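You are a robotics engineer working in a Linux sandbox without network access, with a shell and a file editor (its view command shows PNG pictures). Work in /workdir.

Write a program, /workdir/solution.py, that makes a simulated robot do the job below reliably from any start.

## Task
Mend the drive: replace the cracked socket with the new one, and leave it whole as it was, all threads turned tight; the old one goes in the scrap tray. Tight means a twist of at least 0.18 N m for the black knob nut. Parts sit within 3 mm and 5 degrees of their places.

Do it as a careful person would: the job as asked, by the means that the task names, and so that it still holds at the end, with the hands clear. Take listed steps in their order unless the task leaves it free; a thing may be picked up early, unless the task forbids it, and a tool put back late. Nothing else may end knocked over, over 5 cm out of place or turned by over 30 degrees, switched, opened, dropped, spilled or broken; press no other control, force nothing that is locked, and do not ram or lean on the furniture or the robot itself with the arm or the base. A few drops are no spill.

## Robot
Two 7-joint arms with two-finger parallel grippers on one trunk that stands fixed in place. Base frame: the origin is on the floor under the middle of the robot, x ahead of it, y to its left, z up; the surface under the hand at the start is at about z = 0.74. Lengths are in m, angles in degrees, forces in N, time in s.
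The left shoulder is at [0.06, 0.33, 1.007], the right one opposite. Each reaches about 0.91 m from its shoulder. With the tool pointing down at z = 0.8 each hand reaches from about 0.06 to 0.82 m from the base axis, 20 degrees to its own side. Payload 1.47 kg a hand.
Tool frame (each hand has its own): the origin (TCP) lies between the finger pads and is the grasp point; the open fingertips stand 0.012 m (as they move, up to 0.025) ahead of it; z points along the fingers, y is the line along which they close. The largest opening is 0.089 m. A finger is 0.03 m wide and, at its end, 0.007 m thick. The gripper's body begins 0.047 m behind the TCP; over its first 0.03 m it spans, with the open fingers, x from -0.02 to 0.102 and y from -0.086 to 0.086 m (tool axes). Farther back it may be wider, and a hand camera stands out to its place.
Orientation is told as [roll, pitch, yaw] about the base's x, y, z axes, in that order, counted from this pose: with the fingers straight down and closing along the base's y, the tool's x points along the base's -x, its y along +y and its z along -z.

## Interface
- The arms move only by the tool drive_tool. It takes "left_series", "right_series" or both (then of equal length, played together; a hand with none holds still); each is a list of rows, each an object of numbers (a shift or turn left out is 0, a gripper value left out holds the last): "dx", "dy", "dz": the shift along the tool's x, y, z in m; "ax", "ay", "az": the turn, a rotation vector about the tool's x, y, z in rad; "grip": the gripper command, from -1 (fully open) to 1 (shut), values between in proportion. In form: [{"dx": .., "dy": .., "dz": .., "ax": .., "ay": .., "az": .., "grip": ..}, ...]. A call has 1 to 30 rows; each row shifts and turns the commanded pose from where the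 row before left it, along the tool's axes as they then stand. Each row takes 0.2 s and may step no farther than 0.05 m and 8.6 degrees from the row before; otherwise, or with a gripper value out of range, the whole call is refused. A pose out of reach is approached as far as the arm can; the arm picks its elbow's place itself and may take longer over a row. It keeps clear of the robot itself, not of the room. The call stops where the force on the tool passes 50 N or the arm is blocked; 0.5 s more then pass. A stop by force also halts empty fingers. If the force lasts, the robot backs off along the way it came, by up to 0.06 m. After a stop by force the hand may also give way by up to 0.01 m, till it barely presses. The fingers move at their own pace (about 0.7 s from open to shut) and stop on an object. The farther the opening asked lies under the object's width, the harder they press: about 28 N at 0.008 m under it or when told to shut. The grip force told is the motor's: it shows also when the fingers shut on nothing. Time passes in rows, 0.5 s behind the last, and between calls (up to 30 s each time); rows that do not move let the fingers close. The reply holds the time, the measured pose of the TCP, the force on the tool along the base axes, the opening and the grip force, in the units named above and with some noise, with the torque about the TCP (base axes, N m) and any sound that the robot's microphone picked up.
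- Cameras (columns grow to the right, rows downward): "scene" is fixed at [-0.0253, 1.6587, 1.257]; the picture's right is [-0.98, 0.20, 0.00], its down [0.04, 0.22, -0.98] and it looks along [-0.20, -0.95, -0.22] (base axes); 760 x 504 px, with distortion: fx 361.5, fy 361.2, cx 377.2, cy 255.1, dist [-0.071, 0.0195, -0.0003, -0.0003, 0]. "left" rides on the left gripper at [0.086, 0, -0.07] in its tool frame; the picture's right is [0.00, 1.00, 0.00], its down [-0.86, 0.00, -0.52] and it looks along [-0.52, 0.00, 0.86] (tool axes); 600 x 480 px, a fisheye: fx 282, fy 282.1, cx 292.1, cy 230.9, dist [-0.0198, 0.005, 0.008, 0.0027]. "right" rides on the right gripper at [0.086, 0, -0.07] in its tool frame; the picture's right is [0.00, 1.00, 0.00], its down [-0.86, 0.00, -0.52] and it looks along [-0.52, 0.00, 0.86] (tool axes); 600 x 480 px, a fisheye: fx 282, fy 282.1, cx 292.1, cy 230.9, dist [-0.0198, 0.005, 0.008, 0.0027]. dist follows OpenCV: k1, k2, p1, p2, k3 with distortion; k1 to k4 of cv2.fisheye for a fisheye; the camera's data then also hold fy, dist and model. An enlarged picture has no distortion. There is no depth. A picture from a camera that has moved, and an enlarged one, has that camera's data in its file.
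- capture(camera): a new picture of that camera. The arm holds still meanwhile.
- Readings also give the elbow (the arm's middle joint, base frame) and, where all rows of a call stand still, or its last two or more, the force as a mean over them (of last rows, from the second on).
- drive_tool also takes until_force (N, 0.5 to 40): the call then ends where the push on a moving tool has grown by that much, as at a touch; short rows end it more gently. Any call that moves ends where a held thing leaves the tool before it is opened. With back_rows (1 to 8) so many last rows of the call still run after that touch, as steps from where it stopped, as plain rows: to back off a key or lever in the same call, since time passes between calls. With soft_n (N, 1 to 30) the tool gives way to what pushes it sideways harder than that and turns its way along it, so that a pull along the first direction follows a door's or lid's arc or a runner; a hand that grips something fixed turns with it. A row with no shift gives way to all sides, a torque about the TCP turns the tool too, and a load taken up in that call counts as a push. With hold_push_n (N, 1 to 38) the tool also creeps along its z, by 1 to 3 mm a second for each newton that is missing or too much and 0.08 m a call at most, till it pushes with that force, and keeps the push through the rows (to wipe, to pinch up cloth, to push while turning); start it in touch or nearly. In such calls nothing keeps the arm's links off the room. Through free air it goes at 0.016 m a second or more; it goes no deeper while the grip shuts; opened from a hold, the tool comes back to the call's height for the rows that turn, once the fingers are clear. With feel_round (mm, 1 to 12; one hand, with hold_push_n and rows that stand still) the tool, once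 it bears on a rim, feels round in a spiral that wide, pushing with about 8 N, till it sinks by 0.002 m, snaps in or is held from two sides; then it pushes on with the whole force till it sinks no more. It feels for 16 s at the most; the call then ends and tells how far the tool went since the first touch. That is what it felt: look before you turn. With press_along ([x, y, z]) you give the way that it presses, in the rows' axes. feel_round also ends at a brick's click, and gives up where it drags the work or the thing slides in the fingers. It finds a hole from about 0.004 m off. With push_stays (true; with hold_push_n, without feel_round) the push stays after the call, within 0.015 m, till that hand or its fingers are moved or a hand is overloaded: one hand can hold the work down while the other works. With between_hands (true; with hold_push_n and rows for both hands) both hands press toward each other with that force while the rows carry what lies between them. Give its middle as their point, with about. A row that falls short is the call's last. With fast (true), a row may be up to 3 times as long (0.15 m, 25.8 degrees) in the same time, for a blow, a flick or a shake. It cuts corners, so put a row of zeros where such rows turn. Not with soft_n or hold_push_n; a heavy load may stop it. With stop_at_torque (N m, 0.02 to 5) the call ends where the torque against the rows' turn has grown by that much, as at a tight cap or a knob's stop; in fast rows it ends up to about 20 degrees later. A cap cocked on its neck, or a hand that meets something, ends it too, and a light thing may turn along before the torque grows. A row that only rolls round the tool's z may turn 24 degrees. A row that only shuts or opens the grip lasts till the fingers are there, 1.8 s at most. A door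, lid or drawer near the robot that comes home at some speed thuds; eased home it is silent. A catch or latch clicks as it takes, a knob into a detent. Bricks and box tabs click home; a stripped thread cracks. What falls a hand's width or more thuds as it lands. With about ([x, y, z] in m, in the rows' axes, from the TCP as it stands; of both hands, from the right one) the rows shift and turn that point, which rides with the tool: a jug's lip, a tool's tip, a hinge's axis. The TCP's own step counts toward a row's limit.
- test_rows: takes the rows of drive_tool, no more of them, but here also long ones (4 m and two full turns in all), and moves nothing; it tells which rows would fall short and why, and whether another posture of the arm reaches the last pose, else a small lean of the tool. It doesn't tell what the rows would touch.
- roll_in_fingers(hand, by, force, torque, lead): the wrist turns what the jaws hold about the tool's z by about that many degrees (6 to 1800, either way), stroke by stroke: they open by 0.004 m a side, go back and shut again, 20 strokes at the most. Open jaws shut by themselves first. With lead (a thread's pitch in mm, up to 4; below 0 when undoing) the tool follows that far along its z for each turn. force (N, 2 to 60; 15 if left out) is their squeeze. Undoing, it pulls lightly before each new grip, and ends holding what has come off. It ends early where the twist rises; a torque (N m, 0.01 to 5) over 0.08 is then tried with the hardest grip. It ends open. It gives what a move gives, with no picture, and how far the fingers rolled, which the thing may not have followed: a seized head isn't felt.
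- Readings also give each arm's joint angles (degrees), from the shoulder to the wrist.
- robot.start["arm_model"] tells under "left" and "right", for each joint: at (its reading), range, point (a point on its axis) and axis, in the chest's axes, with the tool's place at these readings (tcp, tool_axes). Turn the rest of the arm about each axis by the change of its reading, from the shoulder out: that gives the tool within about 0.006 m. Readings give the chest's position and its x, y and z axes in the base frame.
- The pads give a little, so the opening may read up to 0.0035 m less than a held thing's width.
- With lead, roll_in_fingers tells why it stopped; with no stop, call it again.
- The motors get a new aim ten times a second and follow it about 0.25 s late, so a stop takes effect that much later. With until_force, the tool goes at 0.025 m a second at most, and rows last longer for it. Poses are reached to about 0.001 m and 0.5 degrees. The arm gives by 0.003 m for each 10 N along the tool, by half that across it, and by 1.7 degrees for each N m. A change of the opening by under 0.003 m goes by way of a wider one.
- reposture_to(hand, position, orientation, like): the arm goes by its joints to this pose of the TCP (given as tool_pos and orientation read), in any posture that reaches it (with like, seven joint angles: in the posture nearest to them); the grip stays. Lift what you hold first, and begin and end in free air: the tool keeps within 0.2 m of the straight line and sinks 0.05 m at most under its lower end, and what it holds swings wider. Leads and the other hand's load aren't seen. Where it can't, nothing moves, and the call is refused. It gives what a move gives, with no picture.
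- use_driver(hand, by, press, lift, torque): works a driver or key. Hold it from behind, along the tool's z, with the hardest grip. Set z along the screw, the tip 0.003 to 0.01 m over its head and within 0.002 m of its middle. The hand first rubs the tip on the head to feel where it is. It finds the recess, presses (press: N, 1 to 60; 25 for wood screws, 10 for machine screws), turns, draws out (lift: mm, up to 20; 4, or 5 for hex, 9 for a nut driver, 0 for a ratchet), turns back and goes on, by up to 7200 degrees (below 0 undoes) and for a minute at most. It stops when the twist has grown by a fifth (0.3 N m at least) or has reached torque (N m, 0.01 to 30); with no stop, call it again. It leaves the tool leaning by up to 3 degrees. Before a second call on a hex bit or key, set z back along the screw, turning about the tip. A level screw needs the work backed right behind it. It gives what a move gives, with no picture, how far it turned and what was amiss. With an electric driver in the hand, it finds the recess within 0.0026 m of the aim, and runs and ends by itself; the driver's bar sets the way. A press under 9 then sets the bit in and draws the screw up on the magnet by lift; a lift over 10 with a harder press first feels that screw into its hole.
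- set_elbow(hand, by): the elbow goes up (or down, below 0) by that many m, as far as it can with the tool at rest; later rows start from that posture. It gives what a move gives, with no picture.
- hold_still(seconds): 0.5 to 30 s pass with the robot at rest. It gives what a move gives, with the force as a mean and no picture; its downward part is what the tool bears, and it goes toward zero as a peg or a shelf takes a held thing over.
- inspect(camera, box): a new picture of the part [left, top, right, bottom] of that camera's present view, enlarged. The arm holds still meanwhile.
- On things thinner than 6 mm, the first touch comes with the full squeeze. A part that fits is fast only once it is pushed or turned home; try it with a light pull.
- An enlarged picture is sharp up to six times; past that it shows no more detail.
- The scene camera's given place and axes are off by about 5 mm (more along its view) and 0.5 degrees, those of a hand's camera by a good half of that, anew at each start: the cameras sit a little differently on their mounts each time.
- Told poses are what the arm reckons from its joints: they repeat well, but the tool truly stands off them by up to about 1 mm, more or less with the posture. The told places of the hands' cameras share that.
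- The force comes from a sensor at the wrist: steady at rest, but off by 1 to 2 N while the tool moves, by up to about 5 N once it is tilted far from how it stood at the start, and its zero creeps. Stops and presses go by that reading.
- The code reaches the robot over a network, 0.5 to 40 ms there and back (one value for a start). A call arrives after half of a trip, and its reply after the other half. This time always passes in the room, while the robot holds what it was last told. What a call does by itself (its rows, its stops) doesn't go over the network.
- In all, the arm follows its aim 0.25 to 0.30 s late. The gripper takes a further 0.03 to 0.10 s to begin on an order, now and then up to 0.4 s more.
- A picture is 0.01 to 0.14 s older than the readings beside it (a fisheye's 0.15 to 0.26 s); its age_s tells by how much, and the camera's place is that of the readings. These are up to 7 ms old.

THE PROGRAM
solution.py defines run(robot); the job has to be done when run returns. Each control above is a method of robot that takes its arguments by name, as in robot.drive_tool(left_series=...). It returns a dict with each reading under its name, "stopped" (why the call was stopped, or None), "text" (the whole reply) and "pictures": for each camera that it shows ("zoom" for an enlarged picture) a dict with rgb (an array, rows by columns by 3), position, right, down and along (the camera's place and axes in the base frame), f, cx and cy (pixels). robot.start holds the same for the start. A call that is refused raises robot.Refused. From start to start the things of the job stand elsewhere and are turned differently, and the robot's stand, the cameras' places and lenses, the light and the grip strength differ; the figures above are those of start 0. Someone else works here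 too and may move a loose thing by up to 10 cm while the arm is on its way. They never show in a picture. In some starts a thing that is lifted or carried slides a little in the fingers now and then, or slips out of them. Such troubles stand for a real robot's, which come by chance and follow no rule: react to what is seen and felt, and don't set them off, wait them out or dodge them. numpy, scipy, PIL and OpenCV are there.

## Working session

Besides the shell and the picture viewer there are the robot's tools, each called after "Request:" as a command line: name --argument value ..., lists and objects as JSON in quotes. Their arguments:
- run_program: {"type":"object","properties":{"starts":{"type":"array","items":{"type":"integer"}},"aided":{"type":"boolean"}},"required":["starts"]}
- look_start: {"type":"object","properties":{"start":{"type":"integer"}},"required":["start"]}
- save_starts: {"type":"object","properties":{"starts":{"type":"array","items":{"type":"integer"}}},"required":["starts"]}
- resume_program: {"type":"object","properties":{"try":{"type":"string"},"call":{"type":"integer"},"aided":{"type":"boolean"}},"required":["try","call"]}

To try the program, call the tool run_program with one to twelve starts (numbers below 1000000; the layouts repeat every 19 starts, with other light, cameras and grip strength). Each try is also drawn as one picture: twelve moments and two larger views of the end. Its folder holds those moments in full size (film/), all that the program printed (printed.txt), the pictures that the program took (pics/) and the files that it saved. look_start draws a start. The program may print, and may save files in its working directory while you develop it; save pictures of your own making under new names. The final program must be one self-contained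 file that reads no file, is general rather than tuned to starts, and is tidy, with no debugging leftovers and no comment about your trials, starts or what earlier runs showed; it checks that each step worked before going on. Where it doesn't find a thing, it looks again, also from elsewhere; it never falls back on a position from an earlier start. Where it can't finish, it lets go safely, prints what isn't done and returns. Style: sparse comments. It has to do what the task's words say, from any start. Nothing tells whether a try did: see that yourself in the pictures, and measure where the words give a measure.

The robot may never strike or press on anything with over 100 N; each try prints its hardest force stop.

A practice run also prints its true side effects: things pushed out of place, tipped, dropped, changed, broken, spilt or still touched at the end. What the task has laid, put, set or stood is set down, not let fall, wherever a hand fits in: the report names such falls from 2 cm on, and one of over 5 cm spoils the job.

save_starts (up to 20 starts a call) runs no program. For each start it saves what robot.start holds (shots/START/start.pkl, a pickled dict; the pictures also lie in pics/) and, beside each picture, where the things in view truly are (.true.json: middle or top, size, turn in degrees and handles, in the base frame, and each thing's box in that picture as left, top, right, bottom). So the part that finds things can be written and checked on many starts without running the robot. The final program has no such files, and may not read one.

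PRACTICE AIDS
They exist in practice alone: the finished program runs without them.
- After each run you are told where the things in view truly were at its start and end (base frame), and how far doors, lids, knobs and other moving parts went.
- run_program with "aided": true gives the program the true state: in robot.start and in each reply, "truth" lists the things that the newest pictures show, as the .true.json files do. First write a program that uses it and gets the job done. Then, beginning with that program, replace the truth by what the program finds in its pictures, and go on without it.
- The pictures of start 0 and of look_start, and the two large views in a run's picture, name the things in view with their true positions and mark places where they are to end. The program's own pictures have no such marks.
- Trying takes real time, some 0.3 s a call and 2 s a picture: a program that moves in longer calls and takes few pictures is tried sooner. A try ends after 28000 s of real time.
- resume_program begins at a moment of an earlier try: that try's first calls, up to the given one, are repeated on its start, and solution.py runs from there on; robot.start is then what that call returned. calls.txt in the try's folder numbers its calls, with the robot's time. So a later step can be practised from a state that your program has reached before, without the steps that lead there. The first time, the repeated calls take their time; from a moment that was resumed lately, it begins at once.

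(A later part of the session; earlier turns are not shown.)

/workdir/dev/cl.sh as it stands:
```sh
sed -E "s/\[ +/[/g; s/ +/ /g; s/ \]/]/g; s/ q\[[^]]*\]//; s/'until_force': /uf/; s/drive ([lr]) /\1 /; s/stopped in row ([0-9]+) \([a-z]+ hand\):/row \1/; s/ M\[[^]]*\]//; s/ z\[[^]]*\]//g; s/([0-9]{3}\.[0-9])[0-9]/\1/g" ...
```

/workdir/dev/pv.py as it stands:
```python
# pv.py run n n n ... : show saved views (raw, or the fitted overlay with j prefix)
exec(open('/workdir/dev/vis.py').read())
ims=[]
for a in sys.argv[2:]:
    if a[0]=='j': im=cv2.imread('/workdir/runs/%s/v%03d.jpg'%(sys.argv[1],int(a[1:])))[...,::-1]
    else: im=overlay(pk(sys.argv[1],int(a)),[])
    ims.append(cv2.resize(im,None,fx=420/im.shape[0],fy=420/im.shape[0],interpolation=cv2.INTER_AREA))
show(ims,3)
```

```bash
cd /workdir; grep -nE "^> (pick|park|drag|install)|PRINT|NOTE|heard" runs/034_start146/log.txt | sed 's/ F\[.*\] w/ w/; s/ q\[[^]]*\]//; s/(real.*//' | awk -F: '$1>480' | cut -c1-190 | head -64
```

```text
492:NOTE located True spring pack [729.3  260.87 744.34] y-109.8 t6.8 m0.79 {[0.728, 0.26, 0.75] y70.0 t174 z[0.74, 0.761]} loc084
520:NOTE located True first knob nut [733.26 321.42 741.75] y4.2 t0.8 m0.65 {[0.733, 0.321, 0.75] y-179.0 t0 z[0.74, 0.76]} {[0.567, -0.065, 0.75] y-20.0 t0 z[0.74, 0.76]} loc093
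541:NOTE located True guard [644.41 273.27 739.94] y-166.7 t0.4 m0.76 {[0.644, 0.273, 0.754] y-167.0 t0 z[0.74, 0.769]} loc099
543:> pick left motor lean 0 w52 
559:> park left  
571:> pick left keeper lean 0 w22 
586:> park left  
598:> pick right cracked socket lean 5 w67 
638:> pick left new socket lean 9 w67 
656:> install left new socket  
674:> pick left keeper lean 0 w22 
690:> install left keeper  
708:> pick left motor lean 0 w52 
724:> install left motor  
741:> drag spring pack 
769:NOTE located True spring pack [729.39 260.88 744.63] y-109.9 t6.6 m0.79 {[0.729, 0.26, 0.75] y70.0 t174 z[0.74, 0.761]} loc142
770:> drag spring pack 
798:NOTE located True spring pack [729.33 260.89 744.13] y-110.5 t7.0 m0.80 {[0.728, 0.26, 0.75] y69.0 t174 z[0.74, 0.761]} loc148
799:> drag spring pack 
827:NOTE located True spring pack [729.62 260.68 744.5 ] y-110.5 t6.4 m0.78 {[0.729, 0.26, 0.75] y69.0 t174 z[0.74, 0.761]} loc154
828:> drag spring pack 
856:NOTE located True spring pack [730.18 261.45 744.25] y-110.4 t6.8 m0.74 {[0.729, 0.26, 0.75] y69.0 t174 z[0.74, 0.761]} loc160
857:> drag spring pack 
885:NOTE located True spring pack [730.35 261.34 744.51] y-111.6 t7.1 m0.82 {[0.729, 0.26, 0.75] y68.0 t174 z[0.74, 0.761]} loc166
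886:> drag spring pack 
914:NOTE located True spring pack [730.69 261.61 744.36] y-112.0 t6.9 m0.83 {[0.73, 0.26, 0.75] y68.0 t174 z[0.74, 0.761]} loc172
915:> drag spring pack 
943:NOTE located True spring pack [730.61 261.52 744.45] y-112.6 t6.8 m0.80 {[0.73, 0.26, 0.75] y67.0 t174 z[0.74, 0.761]} loc178
944:> drag spring pack 
972:NOTE located True spring pack [731.25 261.33 744.61] y-113.3 t6.9 m0.80 {[0.73, 0.26, 0.75] y66.0 t174 z[0.74, 0.761]} loc184
973:> drag spring pack 
1001:NOTE located True spring pack [730.5  261.34 744.71] y-113.6 t6.9 m0.81 {[0.73, 0.26, 0.75] y66.0 t174 z[0.74, 0.761]} loc190
1002:> drag spring pack 
1030:NOTE located True spring pack [730.77 261.33 744.71] y-114.5 t7.2 m0.83 {[0.73, 0.261, 0.75] y65.0 t174 z[0.74, 0.761]} loc196
1031:> drag spring pack 
1059:NOTE located True spring pack [730.87 261.75 744.52] y-114.9 t6.7 m0.84 {[0.73, 0.261, 0.75] y65.0 t174 z[0.74, 0.761]} loc202
1060:> drag spring pack 
1061:PRINT spring pack: no hand can get at it
1082:NOTE located True spring pack [730.73 261.49 744.73] y-115.0 t7.0 m0.81 {[0.73, 0.261, 0.75] y65.0 t174 z[0.74, 0.761]} loc208
1095:> drag spring pack 
1096:PRINT spring pack: no hand can get at it
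1114:NOTE located True spring pack [730.99 261.57 744.07] y-114.8 t6.9 m0.81 {[0.73, 0.261, 0.75] y65.0 t174 z[0.74, 0.761]} loc217
1127:> drag spring pack 
1128:PRINT spring pack: no hand can get at it
1146:NOTE located True spring pack [731.12 261.94 744.75] y-114.9 t6.8 m0.81 {[0.73, 0.261, 0.75] y65.0 t174 z[0.74, 0.761]} loc226
1159:> drag spring pack 
1160:PRINT spring pack: no hand can get at it
1178:NOTE located True spring pack [730.92 261.23 744.49] y-115.0 t6.9 m0.83 {[0.73, 0.261, 0.75] y65.0 t174 z[0.74, 0.761]} loc235
1191:> drag spring pack 
1192:PRINT spring pack: no hand can get at it
1210:NOTE located True spring pack [730.96 261.3  744.48] y-115.0 t7.3 m0.82 {[0.73, 0.261, 0.75] y65.0 t174 z[0.74, 0.761]} loc244
1223:> drag spring pack 
1224:PRINT spring pack: no hand can get at it
1242:NOTE located True spring pack [730.84 261.63 744.53] y-114.9 t7.2 m0.81 {[0.73, 0.261, 0.75] y65.0 t174 z[0.74, 0.761]} loc253
1255:> drag spring pack 
1256:PRINT spring pack: no hand can get at it
1257:PRINT Stopped: the spring pack could not be moved. Not done: fit the spring pack; fit the guard; fit the second knob nut; fit the first knob nut.
```

```bash
cd /workdir; grep -nE "^> (pick|park|drag)|PRINT|NOTE|heard" runs/034_start144/log.txt | sed 's/ F\[.*\] w/ w/; s/ q\[[^]]*\]//; s/(real.*//; s/ o\[[^]]*\]//' | grep -A70 "new socket: the drive" | sed -n 7,70p | cut -c1-170
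```

```text
657:PRINT spring pack: it does not snap in with this side up
660:> park left  
683:> pick left spring pack lean 30 w61 
697:> park left  
711:PRINT spring pack: the spring pack is not where it was
734:NOTE located True spring pack [446.31  26.61 741.  ] y-21.1 t1.1 m0.79 {[0.447, 0.027, 0.747] y-21.0 t90 z[0.74, 0.754]} loc109
736:> pick left spring pack lean 1 w12 
791:PRINT spring pack: it does not snap in with this side up
794:> park left  
817:> pick left spring pack lean 30 w61 
831:> park left  
845:PRINT spring pack: the spring pack is not where it was
868:NOTE located True spring pack [447.17  24.45 741.  ] y-12.2 t1.8 m0.78 {[0.447, 0.025, 0.747] y-12.0 t0 z[0.74, 0.754]} loc133
870:> pick left spring pack lean 2 w12 
907:PRINT spring pack: it does not snap in with this side up
910:> park left  
933:> pick left spring pack lean 0 w12 
948:> park left  
959:> pick left spring pack lean 30 w61 
974:> park left  
988:PRINT spring pack: the spring pack is not where it was
1011:NOTE located True spring pack [445.34  24.39 741.08] y-21.9 t1.6 m0.80 {[0.446, 0.025, 0.747] y-22.0 t90 z[0.74, 0.754]} loc160
1013:> pick left spring pack lean 2 w12 
1060:PRINT spring pack: it does not snap in with this side up
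1063:> park left  
1086:> pick left spring pack lean 30 w61 
1100:> park left  
1114:PRINT spring pack: the spring pack is not where it was
1137:NOTE located True spring pack [443.99  24.08 741.29] y-8.1 t2.0 m0.73 {[0.444, 0.025, 0.747] y-8.0 t180 z[0.74, 0.754]} loc183
1139:> pick left spring pack lean 2 w12 
1186:PRINT spring pack: it does not snap in with this side up
1189:> park left  
1221:NOTE located True spring pack [442.97 205.7  741.12] y-45.0 t0.7 m0.81 {[0.443, 0.206, 0.747] y-45.0 t0 z[0.74, 0.754]} loc197
1232:> pick left spring pack lean 1 w12 
1270:PRINT spring pack: it does not snap in with this side up
1273:> park left  
1296:> pick left spring pack lean 30 w61 
1310:> park left  
1324:PRINT spring pack: the spring pack is not where it was
1347:NOTE located True spring pack [446.81  27.78 741.  ] y-20.3 t1.3 m0.79 {[0.447, 0.029, 0.747] y-20.0 t90 z[0.74, 0.754]} loc222
1349:> pick left spring pack lean 1 w12 
1386:PRINT spring pack: it does not snap in with this side up
1389:> park left  
1421:NOTE located True spring pack [449.51 215.84 741.28] y-46.4 t0.2 m0.79 {[0.449, 0.216, 0.747] y-46.0 t0 z[0.74, 0.754]} loc235
1432:> pick left spring pack lean 0 w12 
1457:   c1105 drive l t2070 n14 {'until_force': 8} p[631.4  37.8 885.6] w11.2 stopped in row 13 (left hand): TOUCH heard: snap
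1463:> pick left guard lean 0 w37 
1496:> pick left second knob nut lean 30 w29 
1511:> park left  
1525:> pick left second knob nut lean 30 w29 
1541:> park left  
1555:> pick left second knob nut lean 13 w29 
1680:> pick left first knob nut lean 0 w29 
1695:   c1287 drive l t2453 n13  p[618.9 178.8 932.6] w38.4  heard: thud
1697:NOTE forced drop first knob nut row 9 from z159 D [-106.    0.  158.]
1698:PRINT first knob nut: it slipped out of the fingers
1721:NOTE located True first knob nut [588.1  239.18 745.84] y92.2 t40.2 m0.71 {[0.585, 0.234, 0.752] y95.0 t39 z[0.732, 0.772]} {[0.707, -0.012, 0.873] y16.0 t0 z[0.863,
1723:> pick left first knob nut lean 13 w29 
1738:> park left  
1752:> pick left first knob nut lean 0 w29 
1840:PRINT The drive is mended.
```

```bash
cd /workdir; sed -n 741,752p runs/034_start146/log.txt | bash dev/cl.sh 200; sed -n 884,907p runs/034_start144/log.txt | grep -v "true\|held" | bash dev/cl.sh 170; echo; sed -n 1446,1460p runs/034_start144/log.txt | grep -v "true\|held" | bash dev/cl.sh 170; python3 dev/pv.py 034_start146 137 140 141 142
```

```text
> drag spring pack (real 1936)
 c627 l t1233 n3 p[675.3 149.5 980.2] o[0.2 -0.4 -109.2] F[0.4 -0.4 0.2] w69.6 
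 c628 repos l t1235 n0 p[715. 254.1 980.4] o[16.6 -4.4 -165.5] F[0.4 -0.2 0.3] w69.6 
 c629 l t1236 n1 p[715.1 254.2 980.5] o[16.6 -4.4 -165.5] F[0.65 -0.32 0.26] w3.3 
 c630 l t1238 n5 p[714.5 254. 883.9] o[16.3 -4.4 -165.7] F[0.3 -0.4 0.2] w3.3 
 c631 l t1243 n23 {uf5.0} p[714.9 254.5 789.7] o[16.3 -4.4 -165.7] F[0.5 -0.2 0.2] w3.3 
 c632 l t1244 n4 {uf3} p[715.3 254.5 781.2] o[16.3 -4.3 -165.7] F[1. 0. 1.2] w3.3 row 4 TOUCH 
 c633 l t1248 n17 {'hold_push_n': 7} p[765. 254.5 766.7] o[16.2 -4.3 -165.7] F[0.7 0. 0.6] w3.3 
 c634 l t1250 n4 p[764.7 254.3 796.3] o[16.3 -4.3 -165.6] F[0.7 -0.1 0.] w3.3 
 c635 l t1252 n6 p[739. 257. 979.9] o[16.2 -4.4 -165.6] F[0.5 -0.4 0.1] w3.3 
 c636 repos l t1254 n0 p[717. 283.7 1020.] o[0.1 0. -70.3] F[0.3 0.1 -0.1] w3.3 
 c637 l t1256 n1 p[717.1 283.8 1020.] o[0.1 0. -70.3] F[0.43 -0.08 0.31] w74.4 
> install left spring pack (real 1999)
 c678 l t1273 n11 p[630.4 37.9 916.] o[0.1 0.6 115.7] F[0.1 0.2 -0.4] w11.2 
 fit [137] spring pack m0.76 [-0.28 -0.17 27.36] r[-0.3 0.6 -179.] d[-0.05 0.13 -0.16 0.03 -0.05 0.16] | drive m0.81 [662.5 83.04 741.3] y-65.4 t0.2 d[0.01 -0.15 0.02 -0.
 c680 l t1276 n6 {uf5.0} p[631.6 37.1 904.1] o[0.2 -5.7 115.7] F[-0.1 0.3 -0.1] w11.2 
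 fit [138] spring pack m0.71 [2.22 0.19 28.57] r[-0.4 -5.5 -178.8] d[-0.11 -0. -0.01 0. 0.14 0.] | drive m0.89 [662.6 82.89 741.5] y-65.4 t0.2 d[0.07 -0.15 0.18 -0. 0.01 
 c682 l t1278 n2 p[631.9 35.6 903.9] o[0.4 -4.4 115.7] F[0.1 0.5 -0.4] w11.2 
> push_home left (real 2016)
 c683 l t1282 n14 {uf8} p[631.8 37. 887.2] o[0.2 -4.8 115.4] F[-1.5 1.5 3.3] w11.2 
 c684 l t1284 n16 {uf12} p[631.8 37.3 886.9] o[0.2 -4.5 115.3] F[-0.5 1.2 1.1] w11.2 row 10 TOUCH 
 c685 l t1286 n5 {uf15} p[631.7 36.8 904.9] o[0.4 -5.1 115.3] F[0.1 0.7 -0.3] w11.2 
 c686 l t1287 n3 {uf5.0} p[632.5 35.9 904.8] o[0.2 -4.5 115.9] F[0.2 0.11 -0.58] w11.2 
 fit [139] spring pack m0.76 [-0. 0.29 30.1] r[-0.4 -4.6 -179.1] d[-0.42 -0.01 -0.09 0. -0.15 -0.05] | drive m0.88 [662.8 82.99 741.6] y-65.4 t0.2 d[0.28 0.1 0.12 0. 0. 0
> push_home left (real 2031)
 c688 l t1292 n14 {uf8} p[632.4 36.6 891.3] o[0.2 -4.7 115.3] F[-0.2 1.1 0.3] w11.2 row 14 TOUCH 
 c689 l t1294 n16 {uf12} p[632.6 36.8 891.2] o[0.1 -4.4 115.1] F[-0.5 1.3 1.] w11.2 row 10 TOUCH 
 c690 l t1295 n4 {uf15} p[632.7 36.3 905.] o[0.2 -4.9 115.2] F[0.1 0.4 -0.1] w11.2 
PRINT spring pack: it does not snap in with this side up

> install left spring pack (real 3061)
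 c1100 l t2062 n14 p[630.4 35.7 914.6] o[0.2 0.3 115.1] F[0.4 1. -0.4] w11.2 
 fit [242] spring pack m0.83 [-0.47 0.28 26.44] r[-0.1 0.1 -179.6] d[0.04 -0.07 -0.17 0. 0.13 -0.19] | drive m0.69 [662.8 83.58 741.4] y-65.8 t0.3 d[0.09 0.44 0.1 -0.02 0
 c1102 l t2064 n5 {uf5.0} p[631.3 38.5 901.] o[-0.1 -0.2 114.6] F[0.3 0.8 -0.3] w11.2 
 fit [243] spring pack m0.85 [-0.46 0.27 26.52] r[-0.1 -0.6 -179.6] d[0.01 -0.01 0.08 0.01 0.66 -0.07] | drive m0.72 [662.8 83.24 741.3] y-65.5 t0.3 d[-0.05 -0.34 -0.03 0
 c1104 l t2066 n2 p[631.4 37.2 900.9] o[0.4 -0.4 114.6] F[0.2 0.7 -0.3] w11.2 
> push_home left (real 3074)
 c1105 l t2070 n14 {uf8} p[631.4 37.8 885.6] o[0.2 -0.5 115.1] F[-1. 1.4 0.1] w11.2 row 13 TOUCH heard: snap
 c1106 l t2071 n1 p[631.4 37.7 885.6] o[-0.1 -0.9 115.1] F[-0.01 0.79 -0.27] w28.1 
 c1107 l t2073 n7 p[631.9 37.1 955.5] o[0.3 -0.4 115.] F[0.1 0.6 -0.4] w28.1 
 fit [244] drive m0.64 [662.7 83.16 741.4] y-65.5 t0.3 d[-0.1 -0.09 0.08 -0. -0.02 0.03] | spring pack m0.92 [630.8 37.8 859.0] y-65.1 t0.7 d[-0.15 -0.13 0.1 -0.72 -0.63 
```

View /tmp/m.png

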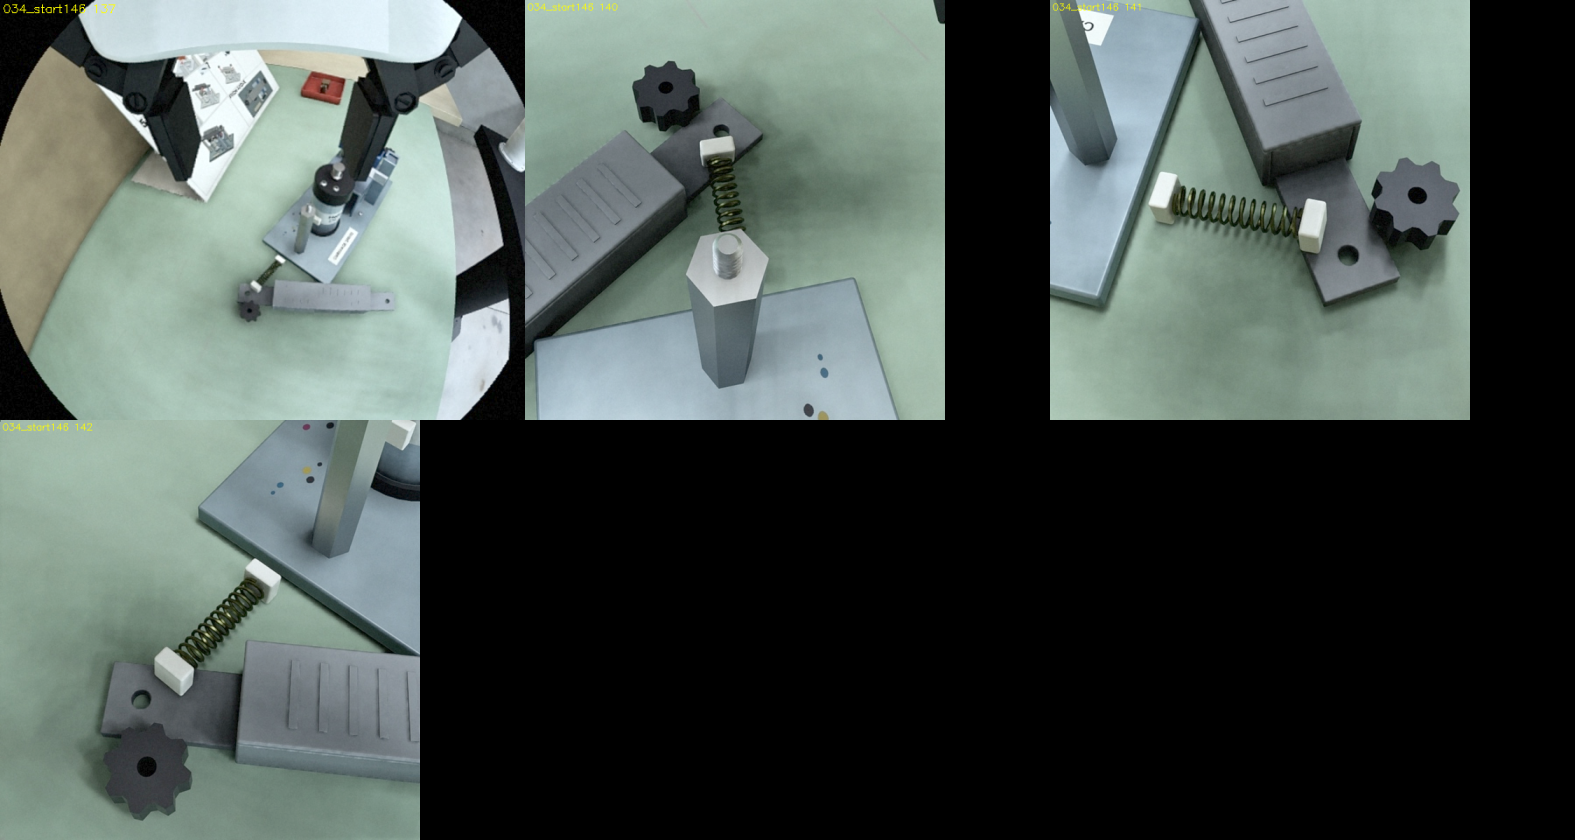

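```bash
cd /workdir; wc -l src/*; ls runs | tail -5; cat src/i_job.py
```

```text
  114 src/a_head.py
  150 src/b_solid.py
   59 src/c_parts.py
  241 src/d_view.py
  250 src/e_find.py
  240 src/f_arm.py
  127 src/g_parts.py
  224 src/h_scene.py
  507 src/i_job.py
 1912 total
034_start145
034_start146
034_start147
034_start148
034_start150
# ---------------------------------------------------------------- the job

LOOK_DISTANCE = 0.07
PITCH, TIGHT = 1 * MM, 0.3


class Strokes:
    """Turns a nut on its stud, stroke by stroke; angles count anticlockwise from above."""

    def __init__(self, arm, nut, opening):
        """The fingers are round the nut, whose pose is given in the base frame."""
        self.arm, self.start, self.opening, self.turned = arm, arm.pose, opening, 0.0
        self.nut = inv(self.start) @ nut
        straight = lean_of(self.start) < 2
        self.axis = -UP if straight else self.nut[:3, 2]
        self.stroke, self.step = (180, 22.5) if straight else (90, 8.2)
        self.about = apply(self.nut, 0.014 * UP)

    def winding(self, degrees, step=90):
        count = max(1, int(np.ceil(abs(degrees) / min(step, self.step))))
        return [row(np.r_[0, 0, 0, self.axis * np.radians(degrees / count)])] * count

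    def rising(self, height):
        return [row(np.r_[self.axis * height, 0, 0, 0])]

    def play(self, rows, **options):
        return self.arm.drive(rows, about=self.about.tolist(), **options)

    def wind(self, way):
        """One stroke, giving way to the stud. Tells whether it ran freely."""
        if way > 0:
            return self.play([grip_row(0)] + self.winding(self.stroke) + [STILL] * 2, soft_n=1)
        return self.play([grip_row(0)] + self.winding(-self.stroke, 12) + [STILL] * 2, soft_n=1, stop_at_torque=0.1)

    def holds_on(self):
        """Pull lightly. Tells whether the thread holds the nut; if not, it stays lifted."""
        height = self.arm.pose[2, 3]
        self.play(self.rising(0.004) + [STILL] * 2)
        if self.arm.pose[2, 3] - height > 0.0018:
            return False
        self.play(self.rising(-0.004))
        return True

    def swung(self, way):
        angle = way * yaw_of(self.arm.pose @ inv(self.start))
        return way * ((angle + 60) % 360 - 60)

    def regrip(self, way):
        """Open and go back to the start of the stroke, at the height that the nut has reached."""
        angle = self.swung(way)
        self.turned += angle
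        self.play([grip_row(self.opening)] + self.winding(-angle) + self.rising(PITCH * angle / 360) + [STILL])
        self.arm.settle(raised(self.start, PITCH * self.turned / 360))

    def twist(self):
        return self.arm.read("moment")[2] - np.cross(self.arm.pose[:3, :3] @ self.about, self.arm.read("wrist_force"))[2]

    def tighten(self):
        """Turn on in small steps. Tells whether the twist has reached the tight value."""
        idle = self.twist()
        self.arm.grip(0)
        for _ in range(20):
            self.play(self.winding(-3))
            if self.twist() - idle > TIGHT:
                return True
        return False


class Job(Scene):
    def __init__(self, robot):
        super().__init__(robot)
        self.failed_holds = []

    def steps(self):
        yield "find the drive, the new socket and the scrap tray", self.survey
        for part in self.covers:
            yield f"take off the {part.name}", partial(self.carry, part, None, None)
        yield "put the cracked socket in the scrap tray", partial(self.carry, self.old, self.tray_places, self.scrap)
        for part in [self.new] + self.covers[::-1]:
            yield f"fit the {part.name}", partial(self.carry, part, self.seat_places, self.install)

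    # Planning

    def clear(self, tool, opening, part, on_drive=False):
        """Whether the hand has room at this pose, with all things but the part."""
        hand = hand_shape(round(opening / MM), True)
        in_tray = not part.held and self.over(self.tray, part)
        margins = {self.drive: -0.001 if on_drive else 0.0015, self.tray: -0.0005 if in_tray else 0.006}
        return self.bench.headroom(apply(tool, hand.skin)) > 0.0005 and all(
            gap(body.shape, body.T, hand, tool) > margins.get(body, 0.003) for body in self.bodies(part))

    def limb_clear(self, arm, tool, part):
        """Whether the wrist and forearm, which come down with a tipped hand, have room too."""
        if lean_of(tool) < TIPPED:
            return True
        limb = np.vstack([arm.limb(tool), arm.limb(backed(tool, LOOK_DISTANCE))])
        underside = (limb[:, None] + level(circle(0, 0, 0.05, 8), -0.04)).reshape(-1, 3)
        return self.bench.headroom(underside) > 0 and all(
            body.shape.distance(apply(inv(body.T), limb)).min() > 0.08 for body in self.bodies(part))

    def stations(self, part, T, tool, way):
        """The tool's poses for working on the part at T; on a stud they span a stroke that way round."""
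        stroke = 0 if not part.threaded else 180 if lean_of(T @ tool) < 2 else 90
        return [T @ flat(0, 0, 0, angle) @ tool for angle in np.linspace(0, way * stroke, 3 if way * stroke else 1)]

    def approach(self, tool):
        """Poses on the way by which the hand comes to a part."""
        return [backed(tool, 0.03), backed(tool, LOOK_DISTANCE), raised(backed(tool, LOOK_DISTANCE), 0.04)]

    def deliveries(self, arm, part, hold, places):
        """The places to which this hold can bring the part, easiest first, each as (strain, place, the tool's poses)."""
        to_seat, options = places == self.seat_places, []
        for T in places(part):
            if lean_of(T @ hold.tool) < (22 if to_seat else 33):
                tools = self.stations(part, T, hold.tool, -to_seat)
                options.append((max(arm.strain(tool, not part.held) for tool in tools), T, tools))
        return sorted((option for option in options if option[0] < np.inf), key=lambda option: option[0])

    def best_place(self, arm, part, hold, places):
        to_seat = places == self.seat_places
        widths = [hold.opening] + [hold.width] * to_seat
        return next((T for _, T, tools in self.deliveries(arm, part, hold, places)[:12]
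                     if all(self.clear(tool, width, part, to_seat) for tool, width in product(tools, widths))), None)

    def plan(self, part, places=None, way=1):
        """An arm and a hold that take the part to one of the places or, without any, to the bench."""
        seated, options = self.seated(part), []
        for hold, arm in product(part.holds(), self.arms):
            tools = self.stations(part, part.T, hold.tool, way * seated)
            cost = hold.cost + max(map(arm.strain, tools)) + 100 * (arm is not self.main)
            cost += sum(400 for distance, angle in (apart(tools[0], T) for T in self.failed_holds)
                        if distance < 0.015 and angle < 25)
            if cost < np.inf and places:
                cost += min((strain for strain, *_ in self.deliveries(arm, part, hold, places)), default=np.inf)
            elif cost < np.inf and not seated:
                cost += 3 * part.attitudes(hold.tool, hold.opening)[0][0]
            options.append((cost, arm, hold, tools))
        for cost, arm, hold, tools in sorted(options, key=lambda option: option[0]):
            if (cost < np.inf and gap(part.shape, np.eye(4), hand_shape(round(hold.opening / MM), True), hold.tool) > 0
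                    and all(self.clear(tool, hold.opening, part, seated) for tool in tools + self.approach(tools[0]))
                    and self.clear(tools[0], hold.width, part, seated) and self.limb_clear(arm, tools[0], part)
                    and (not places or self.best_place(arm, part, hold, places) is not None)):
                return arm, hold
        return None

    def seat_places(self, part):
        seat = levelled(self.drive.T @ part.seat)
        return [seat @ flat(0, 0, 0, yaw) for yaw in (range(0, 360, 20) if part.threaded else [0])]

    def tray_places(self, part):
        down = -self.whereabouts(part)[2, :3]
        rest = part.shape.resting(min(part.rests(), key=lambda R: angle_between(-R[2], down)))
        rest = shifted(rest, -apply(rest, part.shape.middle) * [1, 1, 0])
        return [flat(*self.tray.T[:2, 3], BENCH + 0.004, yaw_of(self.tray.T) + yaw) @ rest for yaw in range(0, 360, 15)]

    def bare_places(self, arm, rest, taker):
        """The places on the bench where the load can be put down in this attitude, roomy and near ones first."""
        part, tool, bench = arm.load, inv(arm.load.T), self.bench
        tall, tipped = np.ptp(apply(rest, part.shape.corners)[:, 2]) > 0.06, lean_of(rest @ tool) > TIPPED
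        berths = dict.fromkeys((self.new, self.tray), 0.11 if tall else 0.03)
        room = bench.room([(body, 0.1 if body.lost else berths.get(body, 0.0)) for body in self.bodies(part)])
        spots = np.stack(np.meshgrid(bench.XS[::3], bench.YS[::3]), -1).reshape(-1, 2)
        for user in (arm, taker):
            spots = spots[np.abs(np.linalg.norm(spots - user.shoulder[:2], axis=1) - 0.47) < 0.2]
        here, options = arm.pose @ part.T, []
        for swing in range(-180, 180, 15 if tipped else 30):
            T = flat(0, 0, BENCH, yaw_of(here @ inv(rest)) + swing) @ rest
            free = room[bench.cells(spots[:, None] + apply(T, part.shape.skin[::5])[:, :2])].min(1)
            costs = np.linalg.norm(spots - here[:2, 3], axis=1) + abs(swing) / 1500
            costs -= 8 * np.minimum(free, 0.08 if tipped else 0.055) + 2 * np.minimum(bench.edge[bench.cells(spots)], 0.12)
            usable = ((costs[k], shifted(T, (*spots[k], 0))) for k in np.argsort(costs)[:400] if free[k] > 0.015)
            strained = ((cost, arm.strain(T @ tool), T) for cost, T in usable)
            easy = ((cost + strain / 400, T) for cost, strain, T in strained if strain < (76 if tipped else 68))
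            options += islice(easy, 0, 40, 4)
        return (T for _, T in sorted(options, key=lambda option: option[0]) if self.limb_clear(arm, T @ tool, part)
                and all(self.clear(at, arm.hold.opening, part) for at in [T @ tool] + self.approach(T @ tool)))

    def parking_place(self, arm, places):
        """A place on the bench for the load, if possible such that it can go on from there to the places."""
        part = arm.load
        taker = self.nearest_arm(self.tray.T[:3, 3]) if places == self.tray_places else self.main
        for (_, rest), user in product(part.attitudes(inv(part.T), arm.hold.opening), (taker, arm)):
            options = list(islice(self.bare_places(arm, rest, user), 25))
            if options:
                handy = (T for T in options if not places or tilt_of(T) > 3 or self.plan(part.placed(T), places))
                return next(handy, options[0])
        raise Trouble(f"there is no room on the bench for the {part.name}")

    def slides(self, part):
        """The shifts by which a part can slide to where a hand could grip it, shortest first."""
        def gaps(shift):
            T = shifted(part.T, shift)
            room = [gap(part.shape, T, body.shape, body.T) for body in self.bodies(part)]
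            return np.array(room + [self.bench.headroom(apply(T, part.shape.skin)) + 0.003])

        least = np.minimum(gaps(0), 0.002) - 0.002
        for distance, heading in product((0.012, 0.025, 0.05, 0.08), range(0, 360, 20)):
            shift = turn(UP, heading) @ X * distance
            if (all((gaps(share * shift) > least).all() for share in (1, 0.7, 0.4, 0.2))
                    and all(self.plan(part.placed(shifted(part.T, share * shift))) for share in (0.7, 1))):
                yield shift

    def presses(self, part):
        """The ways to put the shut fingertips on top of a part, as (arm, pose)."""
        inside = apply(part.T, part.shape.filling)
        middle, skin = inside.mean(0), apply(part.T, part.shape.skin)
        spots = [middle] + [(middle + 2 * point) / 3 for point in inside[:4]]
        leans = [np.eye(3)] + [turn(turn(UP, heading) @ X, lean) for lean in (17, 33) for heading in range(0, 360, 45)]
        for lean, spot, yaw in product(leans, spots, range(0, 360, 15)):
            top = skin[np.hypot(*(skin - spot)[:, :2].T) < 0.016, 2].max(initial=spot[2])
            R = lean @ turn(UP, yaw) @ DOWN
            lowest_edge = np.r_[-np.array([0.015, 0.007]) * np.sign(R[2, :2].round(1)), tip_reach(0)]
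            tool = pose(np.r_[spot[:2], top] - R @ lowest_edge, R)
            yield from ((arm, tool) for arm in self.arms if self.can_press(arm, tool, part))

    def can_press(self, arm, tool, part):
        return arm.strain(tool) < 80 and self.clear(tool, 0.001, part)

    # Handling

    def carry(self, part, places, deliver):
        """Deliver a part to one of the places, or without any to the bench, whatever befalls it on the way."""
        if part.fixed:
            self.set_fixed(part, False)
        mishap = None
        for _ in range(18):
            try:
                if mishap is not None:
                    self.recover(places)
                for body in (self.drive, self.tray):
                    if body.lost:
                        self.hunt(body, 0.2, 0.3)
                if part.lost and not self.locate(part):
                    break
                if mishap is not None:
                    self.take_stock(mishap, part)
                    mishap = None
                if not places and self.on_bench(part):
                    return
                arm, hold = (places and self.plan(part, places)) or self.plan(part) or (None, None)
                if arm is None and part is self.old and self.over(self.tray, part, -0.015):
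                    return
                if arm is None:
                    self.drag(part)
                    continue
                self.failed_holds.append(part.T @ hold.tool)
                self.pick(arm, part, hold)
                self.failed_holds.pop()
                place = self.best_place(arm, part, hold._replace(tool=inv(part.T)), places) if places else None
                if place is not None:
                    return deliver(arm, part, place)
                self.park(arm, places)
            except (Trouble, self.robot.Refused) as trouble:
                print(f"{part.name}: {trouble}")
                mishap = apply(self.whereabouts(part), part.shape.middle) if mishap is None else mishap
        raise Trouble(f"the {part.name} could not be moved")

    def recover(self, places=None):
        """After a mishap: put down what is still held, and draw the hands back."""
        for arm in self.arms:
            if arm.load:
                arm.feel(arm.within_reach(raised(arm.pose, 0.015)), force=15)
                self.park(arm, places, wary=True)
            elif arm.pose[2, 3] < TRAVEL_HEIGHT - 0.02:
                if arm.read("grip_force") > 3:
                    arm.grip(arm.width + 0.009)
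                with suppress(Trouble):
                    arm.move(arm.within_reach(backed(arm.pose, 0.03)), pace=0.015)
                arm.move(*arm.way_up(arm.pose, TRAVEL_HEIGHT))

    def stand_clear(self):
        """Put down what is held, if need be right below the hand, and take both hands out of the way."""
        for attempt in range(5):
            try:
                for arm in self.arms:
                    if arm.load and attempt > 2:
                        arm.feel(raised(arm.pose, BENCH - arm.pose[2, 3]), force=3)
                        self.release(arm, lost=True)
                self.recover()
                for arm in self.arms:
                    arm.rest()
                return
            except (Trouble, self.robot.Refused) as trouble:
                print(f"Clearing the hands: {trouble}")

    def drag(self, part):
        """Put the fingertips on a part that no hand can grip, and slide it out into the open."""
        part.lost = True
        ways = list(islice(self.presses(part), 40))
        for shift in self.slides(part) if ways else ():
            offsets = shift, 0.03 * UP, 0.06 * UP, shift + 0.04 * UP
            for arm, tool in ways:
                if all(self.can_press(arm, shifted(tool, offset), part) for offset in offsets):
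                    self.call_up(arm)
                    arm.travel(arm.within_reach(raised(tool, 0.1)), 0.003)
                    if not self.lower(arm, raised(tool, 0.006)):
                        raise Trouble("the fingers met something on the way to it")
                    if not arm.feel(raised(tool, -0.009), force=3):
                        rows = [STILL] * 4 + rows_through(arm.pose, [shifted(arm.pose, shift)], 0.004)
                        arm.drive(rows, hold_push_n=7, press_along=(-arm.pose[2, :3]).tolist())
                    part.T = shifted(part.T, shift)
                    return arm.move(arm.within_reach(raised(arm.pose, 0.03)), pace=0.015)
        raise Trouble("no hand can get at it")

    def reach_for(self, arm, part, hold):
        """Bring the open fingers round a part, looking on the way and again on arrival."""
        self.call_up(arm)
        arm.travel(arm.within_reach(backed(part.T @ hold.tool, LOOK_DISTANCE)), hold.opening)
        self.measure_part(arm, part)
        before, target = part.T, part.T @ hold.tool
        if not arm.feel(arm.within_reach(backed(target, 0.035)), target):
            part.lost = True
            raise Trouble("the fingers met something on the way to it")
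        self.measure(arm, {part: ON_DRIVE}, part.corners(), (3, 1.5, 1))
        self.confirm(part, before, 0.4, 0.004)
        part.T = shifted(before, (part.T[:3, 3] - before[:3, 3]) * [1, 1, 0])
        arm.settle(part.T @ hold.tool)

    def pick(self, arm, part, hold):
        self.reach_for(arm, part, hold)
        seated = self.seated(part)
        if seated and part.threaded:
            self.unscrew(arm, part, hold)
        arm.grip(0)
        if abs(arm.width - hold.width) > 0.006:
            part.lost = True
            raise Trouble("the fingers missed it")
        arm.take(part, hold)
        start = arm.pose
        if not arm.feel(arm.within_reach(raised(start, 0.01 + (part.guided if seated else 0.005))), force=15):
            arm.feel(start, force=15)
            self.release(arm, lost=True)
            raise Trouble("it does not come loose")
        if not self.measure_held(arm):
            raise Trouble("it does not sit in the fingers as it should")

    def unscrew(self, arm, nut, hold):
        strokes = Strokes(arm, nut.T, hold.opening)
        while strokes.turned < 9 * 360:
            strokes.wind(1)
            if not strokes.holds_on():
                nut.T = arm.pose @ strokes.nut
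                return
            strokes.regrip(1)
            nut.T = raised(nut.T, PITCH * strokes.stroke / 360)
        raise Trouble("it does not come off its thread")

    def convey(self, arm, target, wary=False):
        """Carry the load just clear of all that is in the way, or if wary of all that might be, to over the target."""
        if max(lean_of(arm.pose), lean_of(target)) > TIPPED:
            return arm.hover(target, TRAVEL_HEIGHT + arm.load.shape.radius / 2)
        skyline = self.bench.skyline(self.bodies(arm.load))
        if wary:
            skyline = np.maximum(skyline, self.drive.corners()[:, 2].max() + 0.018)
        points = np.vstack([hand_shape(round(arm.width / MM), True).skin, apply(arm.load.T, arm.load.shape.skin)])
        poses = arm.crossing(target)
        needed = [T[2, 3] + (skyline[self.bench.cells(apply(T, points))] - apply(T, points)[:, 2]).max() for T in poses]
        heights = [min(max(needed[max(0, k - 1):k + 2]), BENCH + 0.29) for k in range(len(poses))]
        poses = [arm.within_reach(raised(T, height - T[2, 3])) for T, height in zip(poses, heights)]
        arm.move(*arm.way_up(arm.pose, heights[0]), *poses[1:], pace=0.04)

    def lower(self, arm, target):
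        """Come down on the target from wherever the hand hovers. Tells whether the way was free."""
        return arm.feel(*arm.way_up(target, arm.pose[2, 3])[::-1], target)

    def release(self, arm, lost=False):
        part, tool = arm.load, arm.pose
        arm.leave(lost)
        arm.grip(arm.hold.opening)
        arm.move(*(arm.within_reach(backed(tool, distance)) for distance in (0.025, LOOK_DISTANCE)), pace=0.015)

    def set_down(self, arm, place, seen=True):
        """Lower the load until it stands, and let go. A load that is tipped is let go just over the bench."""
        part = arm.load
        target, tipped = place @ inv(part.T), lean_of(place @ inv(part.T)) > TIPPED
        if not self.lower(arm, raised(target, 0.005)):
            if arm.pose[2, 3] - target[2, 3] > (0.012 if seen else 0.05):
                raise Trouble("something is in the way where it is to be put down")
        elif arm.feel(raised(target, -0.001 if tipped else -0.02), force=3, pace=0.002) and not tipped:
            raise Trouble("it found nothing to stand on")
        steady = any(angle_between(down, -place[2, :3]) < 5 for down in (-UP, *part.shape.footings))
        self.release(arm, lost=not (seen and steady))

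    def park(self, arm, places, wary=False):
        part = arm.load
        place, usable = self.parking_place(arm, places), self.bench.usable
        self.bench.usable = usable & ~self.bench.under(apply(place, part.shape.corners))  # stays out of use if this fails
        self.convey(arm, place @ inv(part.T), wary)
        self.set_down(arm, place, self.measure_held(arm))
        self.bench.usable = usable
        if not part.lost:
            self.measure_part(arm, part)

    def scrap(self, arm, part, place):
        before = self.tray.T
        self.convey(arm, place @ inv(part.T))
        seen = self.measure_held(arm, [self.tray.corners()], {self.tray: ON_BENCH})
        self.confirm(self.tray, before, 0.3, 0.01)
        self.set_down(arm, shifted(place, (self.tray.T[:3, 3] - before[:3, 3]) * [1, 1, 0]), seen)
        before = self.tray.T
        self.measure(arm, {self.tray: ON_BENCH, part: ANYHOW}, self.tray.corners())
        self.confirm(self.tray, before, 0.3, 0.01)
        part.lost = part.match < 0.3 or not self.over(self.tray, part, -0.015)
        if part.lost:
            raise Trouble("it is not seen to lie in the tray")

    def install(self, arm, part, place):
        seat = inv(levelled(self.drive.T)) @ place

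        def aim(height):
            return raised(levelled(self.drive.T) @ seat, height) @ inv(part.T)

        def sight():
            before = self.drive.T
            seen = self.measure_held(arm, [apply(before @ seat @ inv(part.T), part.corners(1.3))], {self.drive: ON_BENCH})
            self.confirm(self.drive, before, 0.45, 0.02)
            if not seen or arm.strain(aim(0), False) == np.inf or not self.clear(aim(0), arm.width, part, True):
                raise Trouble("it has slid in the fingers")

        self.convey(arm, aim(0))
        sight()
        enter, silent, arm.snapped = self.start_thread if part.threaded else self.push_home, 0, False
        for attempt in range(5):
            if not self.lower(arm, aim(part.guided + 0.004)):
                raise Trouble("something is in the way of its seat")
            sight()
            arm.settle(aim(part.guided + 0.003))
            deep = enter(arm, aim(0), attempt > 0)
            if deep and (arm.snapped or not part.snaps):
                break
            arm.feel(raised(arm.pose, aim(part.guided + 0.004)[2, 3] - arm.pose[2, 3]), force=15)
            silent += deep
            if silent == 2:
                part.T = part.T @ part.twin(90)  # its sides look alike, but only one of them snaps in
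                raise Trouble("it does not snap in with this side up")
        else:
            raise Trouble("it does not go in")
        self.release(arm)
        if part.snaps and not arm.snapped:
            raise Trouble("it has popped out again")
        if part.threaded:
            self.measure_part(arm, part)
            arm = self.screw_down(part)
        if not self.sits_right(arm, part):
            raise Trouble("it does not sit right")
        self.set_fixed(part, True)

    def push_home(self, arm, home, search):
        """Press the load into its seat. Tells whether it went all the way."""
        def left():
            return arm.pose[2, 3] - home[2, 3]

        aside = shifted(home, 0.002 * self.drive.T[:3, 0])  # the spring pack has to pass the motor's tall hook
        detour = [raised(aside, 0.013), raised(aside, 0.008), raised(home, 0.006)] if arm.load.snaps else []
        arm.feel(*detour, raised(home, -0.004), force=8, pace=0.002)
        if search and left() > 0.003:
            arm.feel_round()
        if left() < 0.004 and not arm.snapped:
            arm.feel(raised(arm.pose, -0.014), force=12, pace=0.001)
        return left() < 0.0027

    def start_thread(self, arm, home, search):
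        """Set the held nut on its stud and turn it until the thread holds it."""
        strokes = Strokes(arm, arm.pose @ arm.load.T, arm.hold.opening)
        arm.feel(raised(home, arm.load.guided - 0.004), force=3, pace=0.001)
        if search:
            arm.feel_round()
        for _ in range(3):
            rows = strokes.rising(-0.001) + strokes.winding(-strokes.stroke, 12) + strokes.rising(0.002)
            strokes.play(rows, stop_at_torque=0.1)
            if strokes.holds_on():
                return True
            strokes.play(strokes.winding(-strokes.swung(-1)) + strokes.rising(-0.005))
        return False

    def screw_down(self, nut):
        """Turn a nut that is on its thread until it is tight. Gives the arm that did it."""
        arm, hold = self.plan(nut, way=-1) or (None, None)
        if arm is None:
            raise Trouble("no hand can turn it")
        self.reach_for(arm, nut, hold)
        strokes, high = Strokes(arm, nut.T, hold.opening), nut.T
        while strokes.turned > -9 * 360:
            free = strokes.wind(-1)
            strokes.regrip(-1)
            nut.T = raised(high, PITCH * strokes.turned / 360)
            if not free:
                if strokes.tighten():
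                    arm.take(nut, hold)
                    self.release(arm)
                    return arm
                strokes.regrip(-1)
        raise Trouble("it does not turn tight")


def run(robot):
    job = Job(robot)
    steps = list(job.steps())
    for done, (name, step) in enumerate(steps):
        try:
            step()
        except Exception as trouble:
            print(f"Stopped: {trouble}. Not done: " + "; ".join(name for name, _ in steps[done:]) + ".")
            break
    else:
        print("The drive is mended.")
    job.stand_clear()
```

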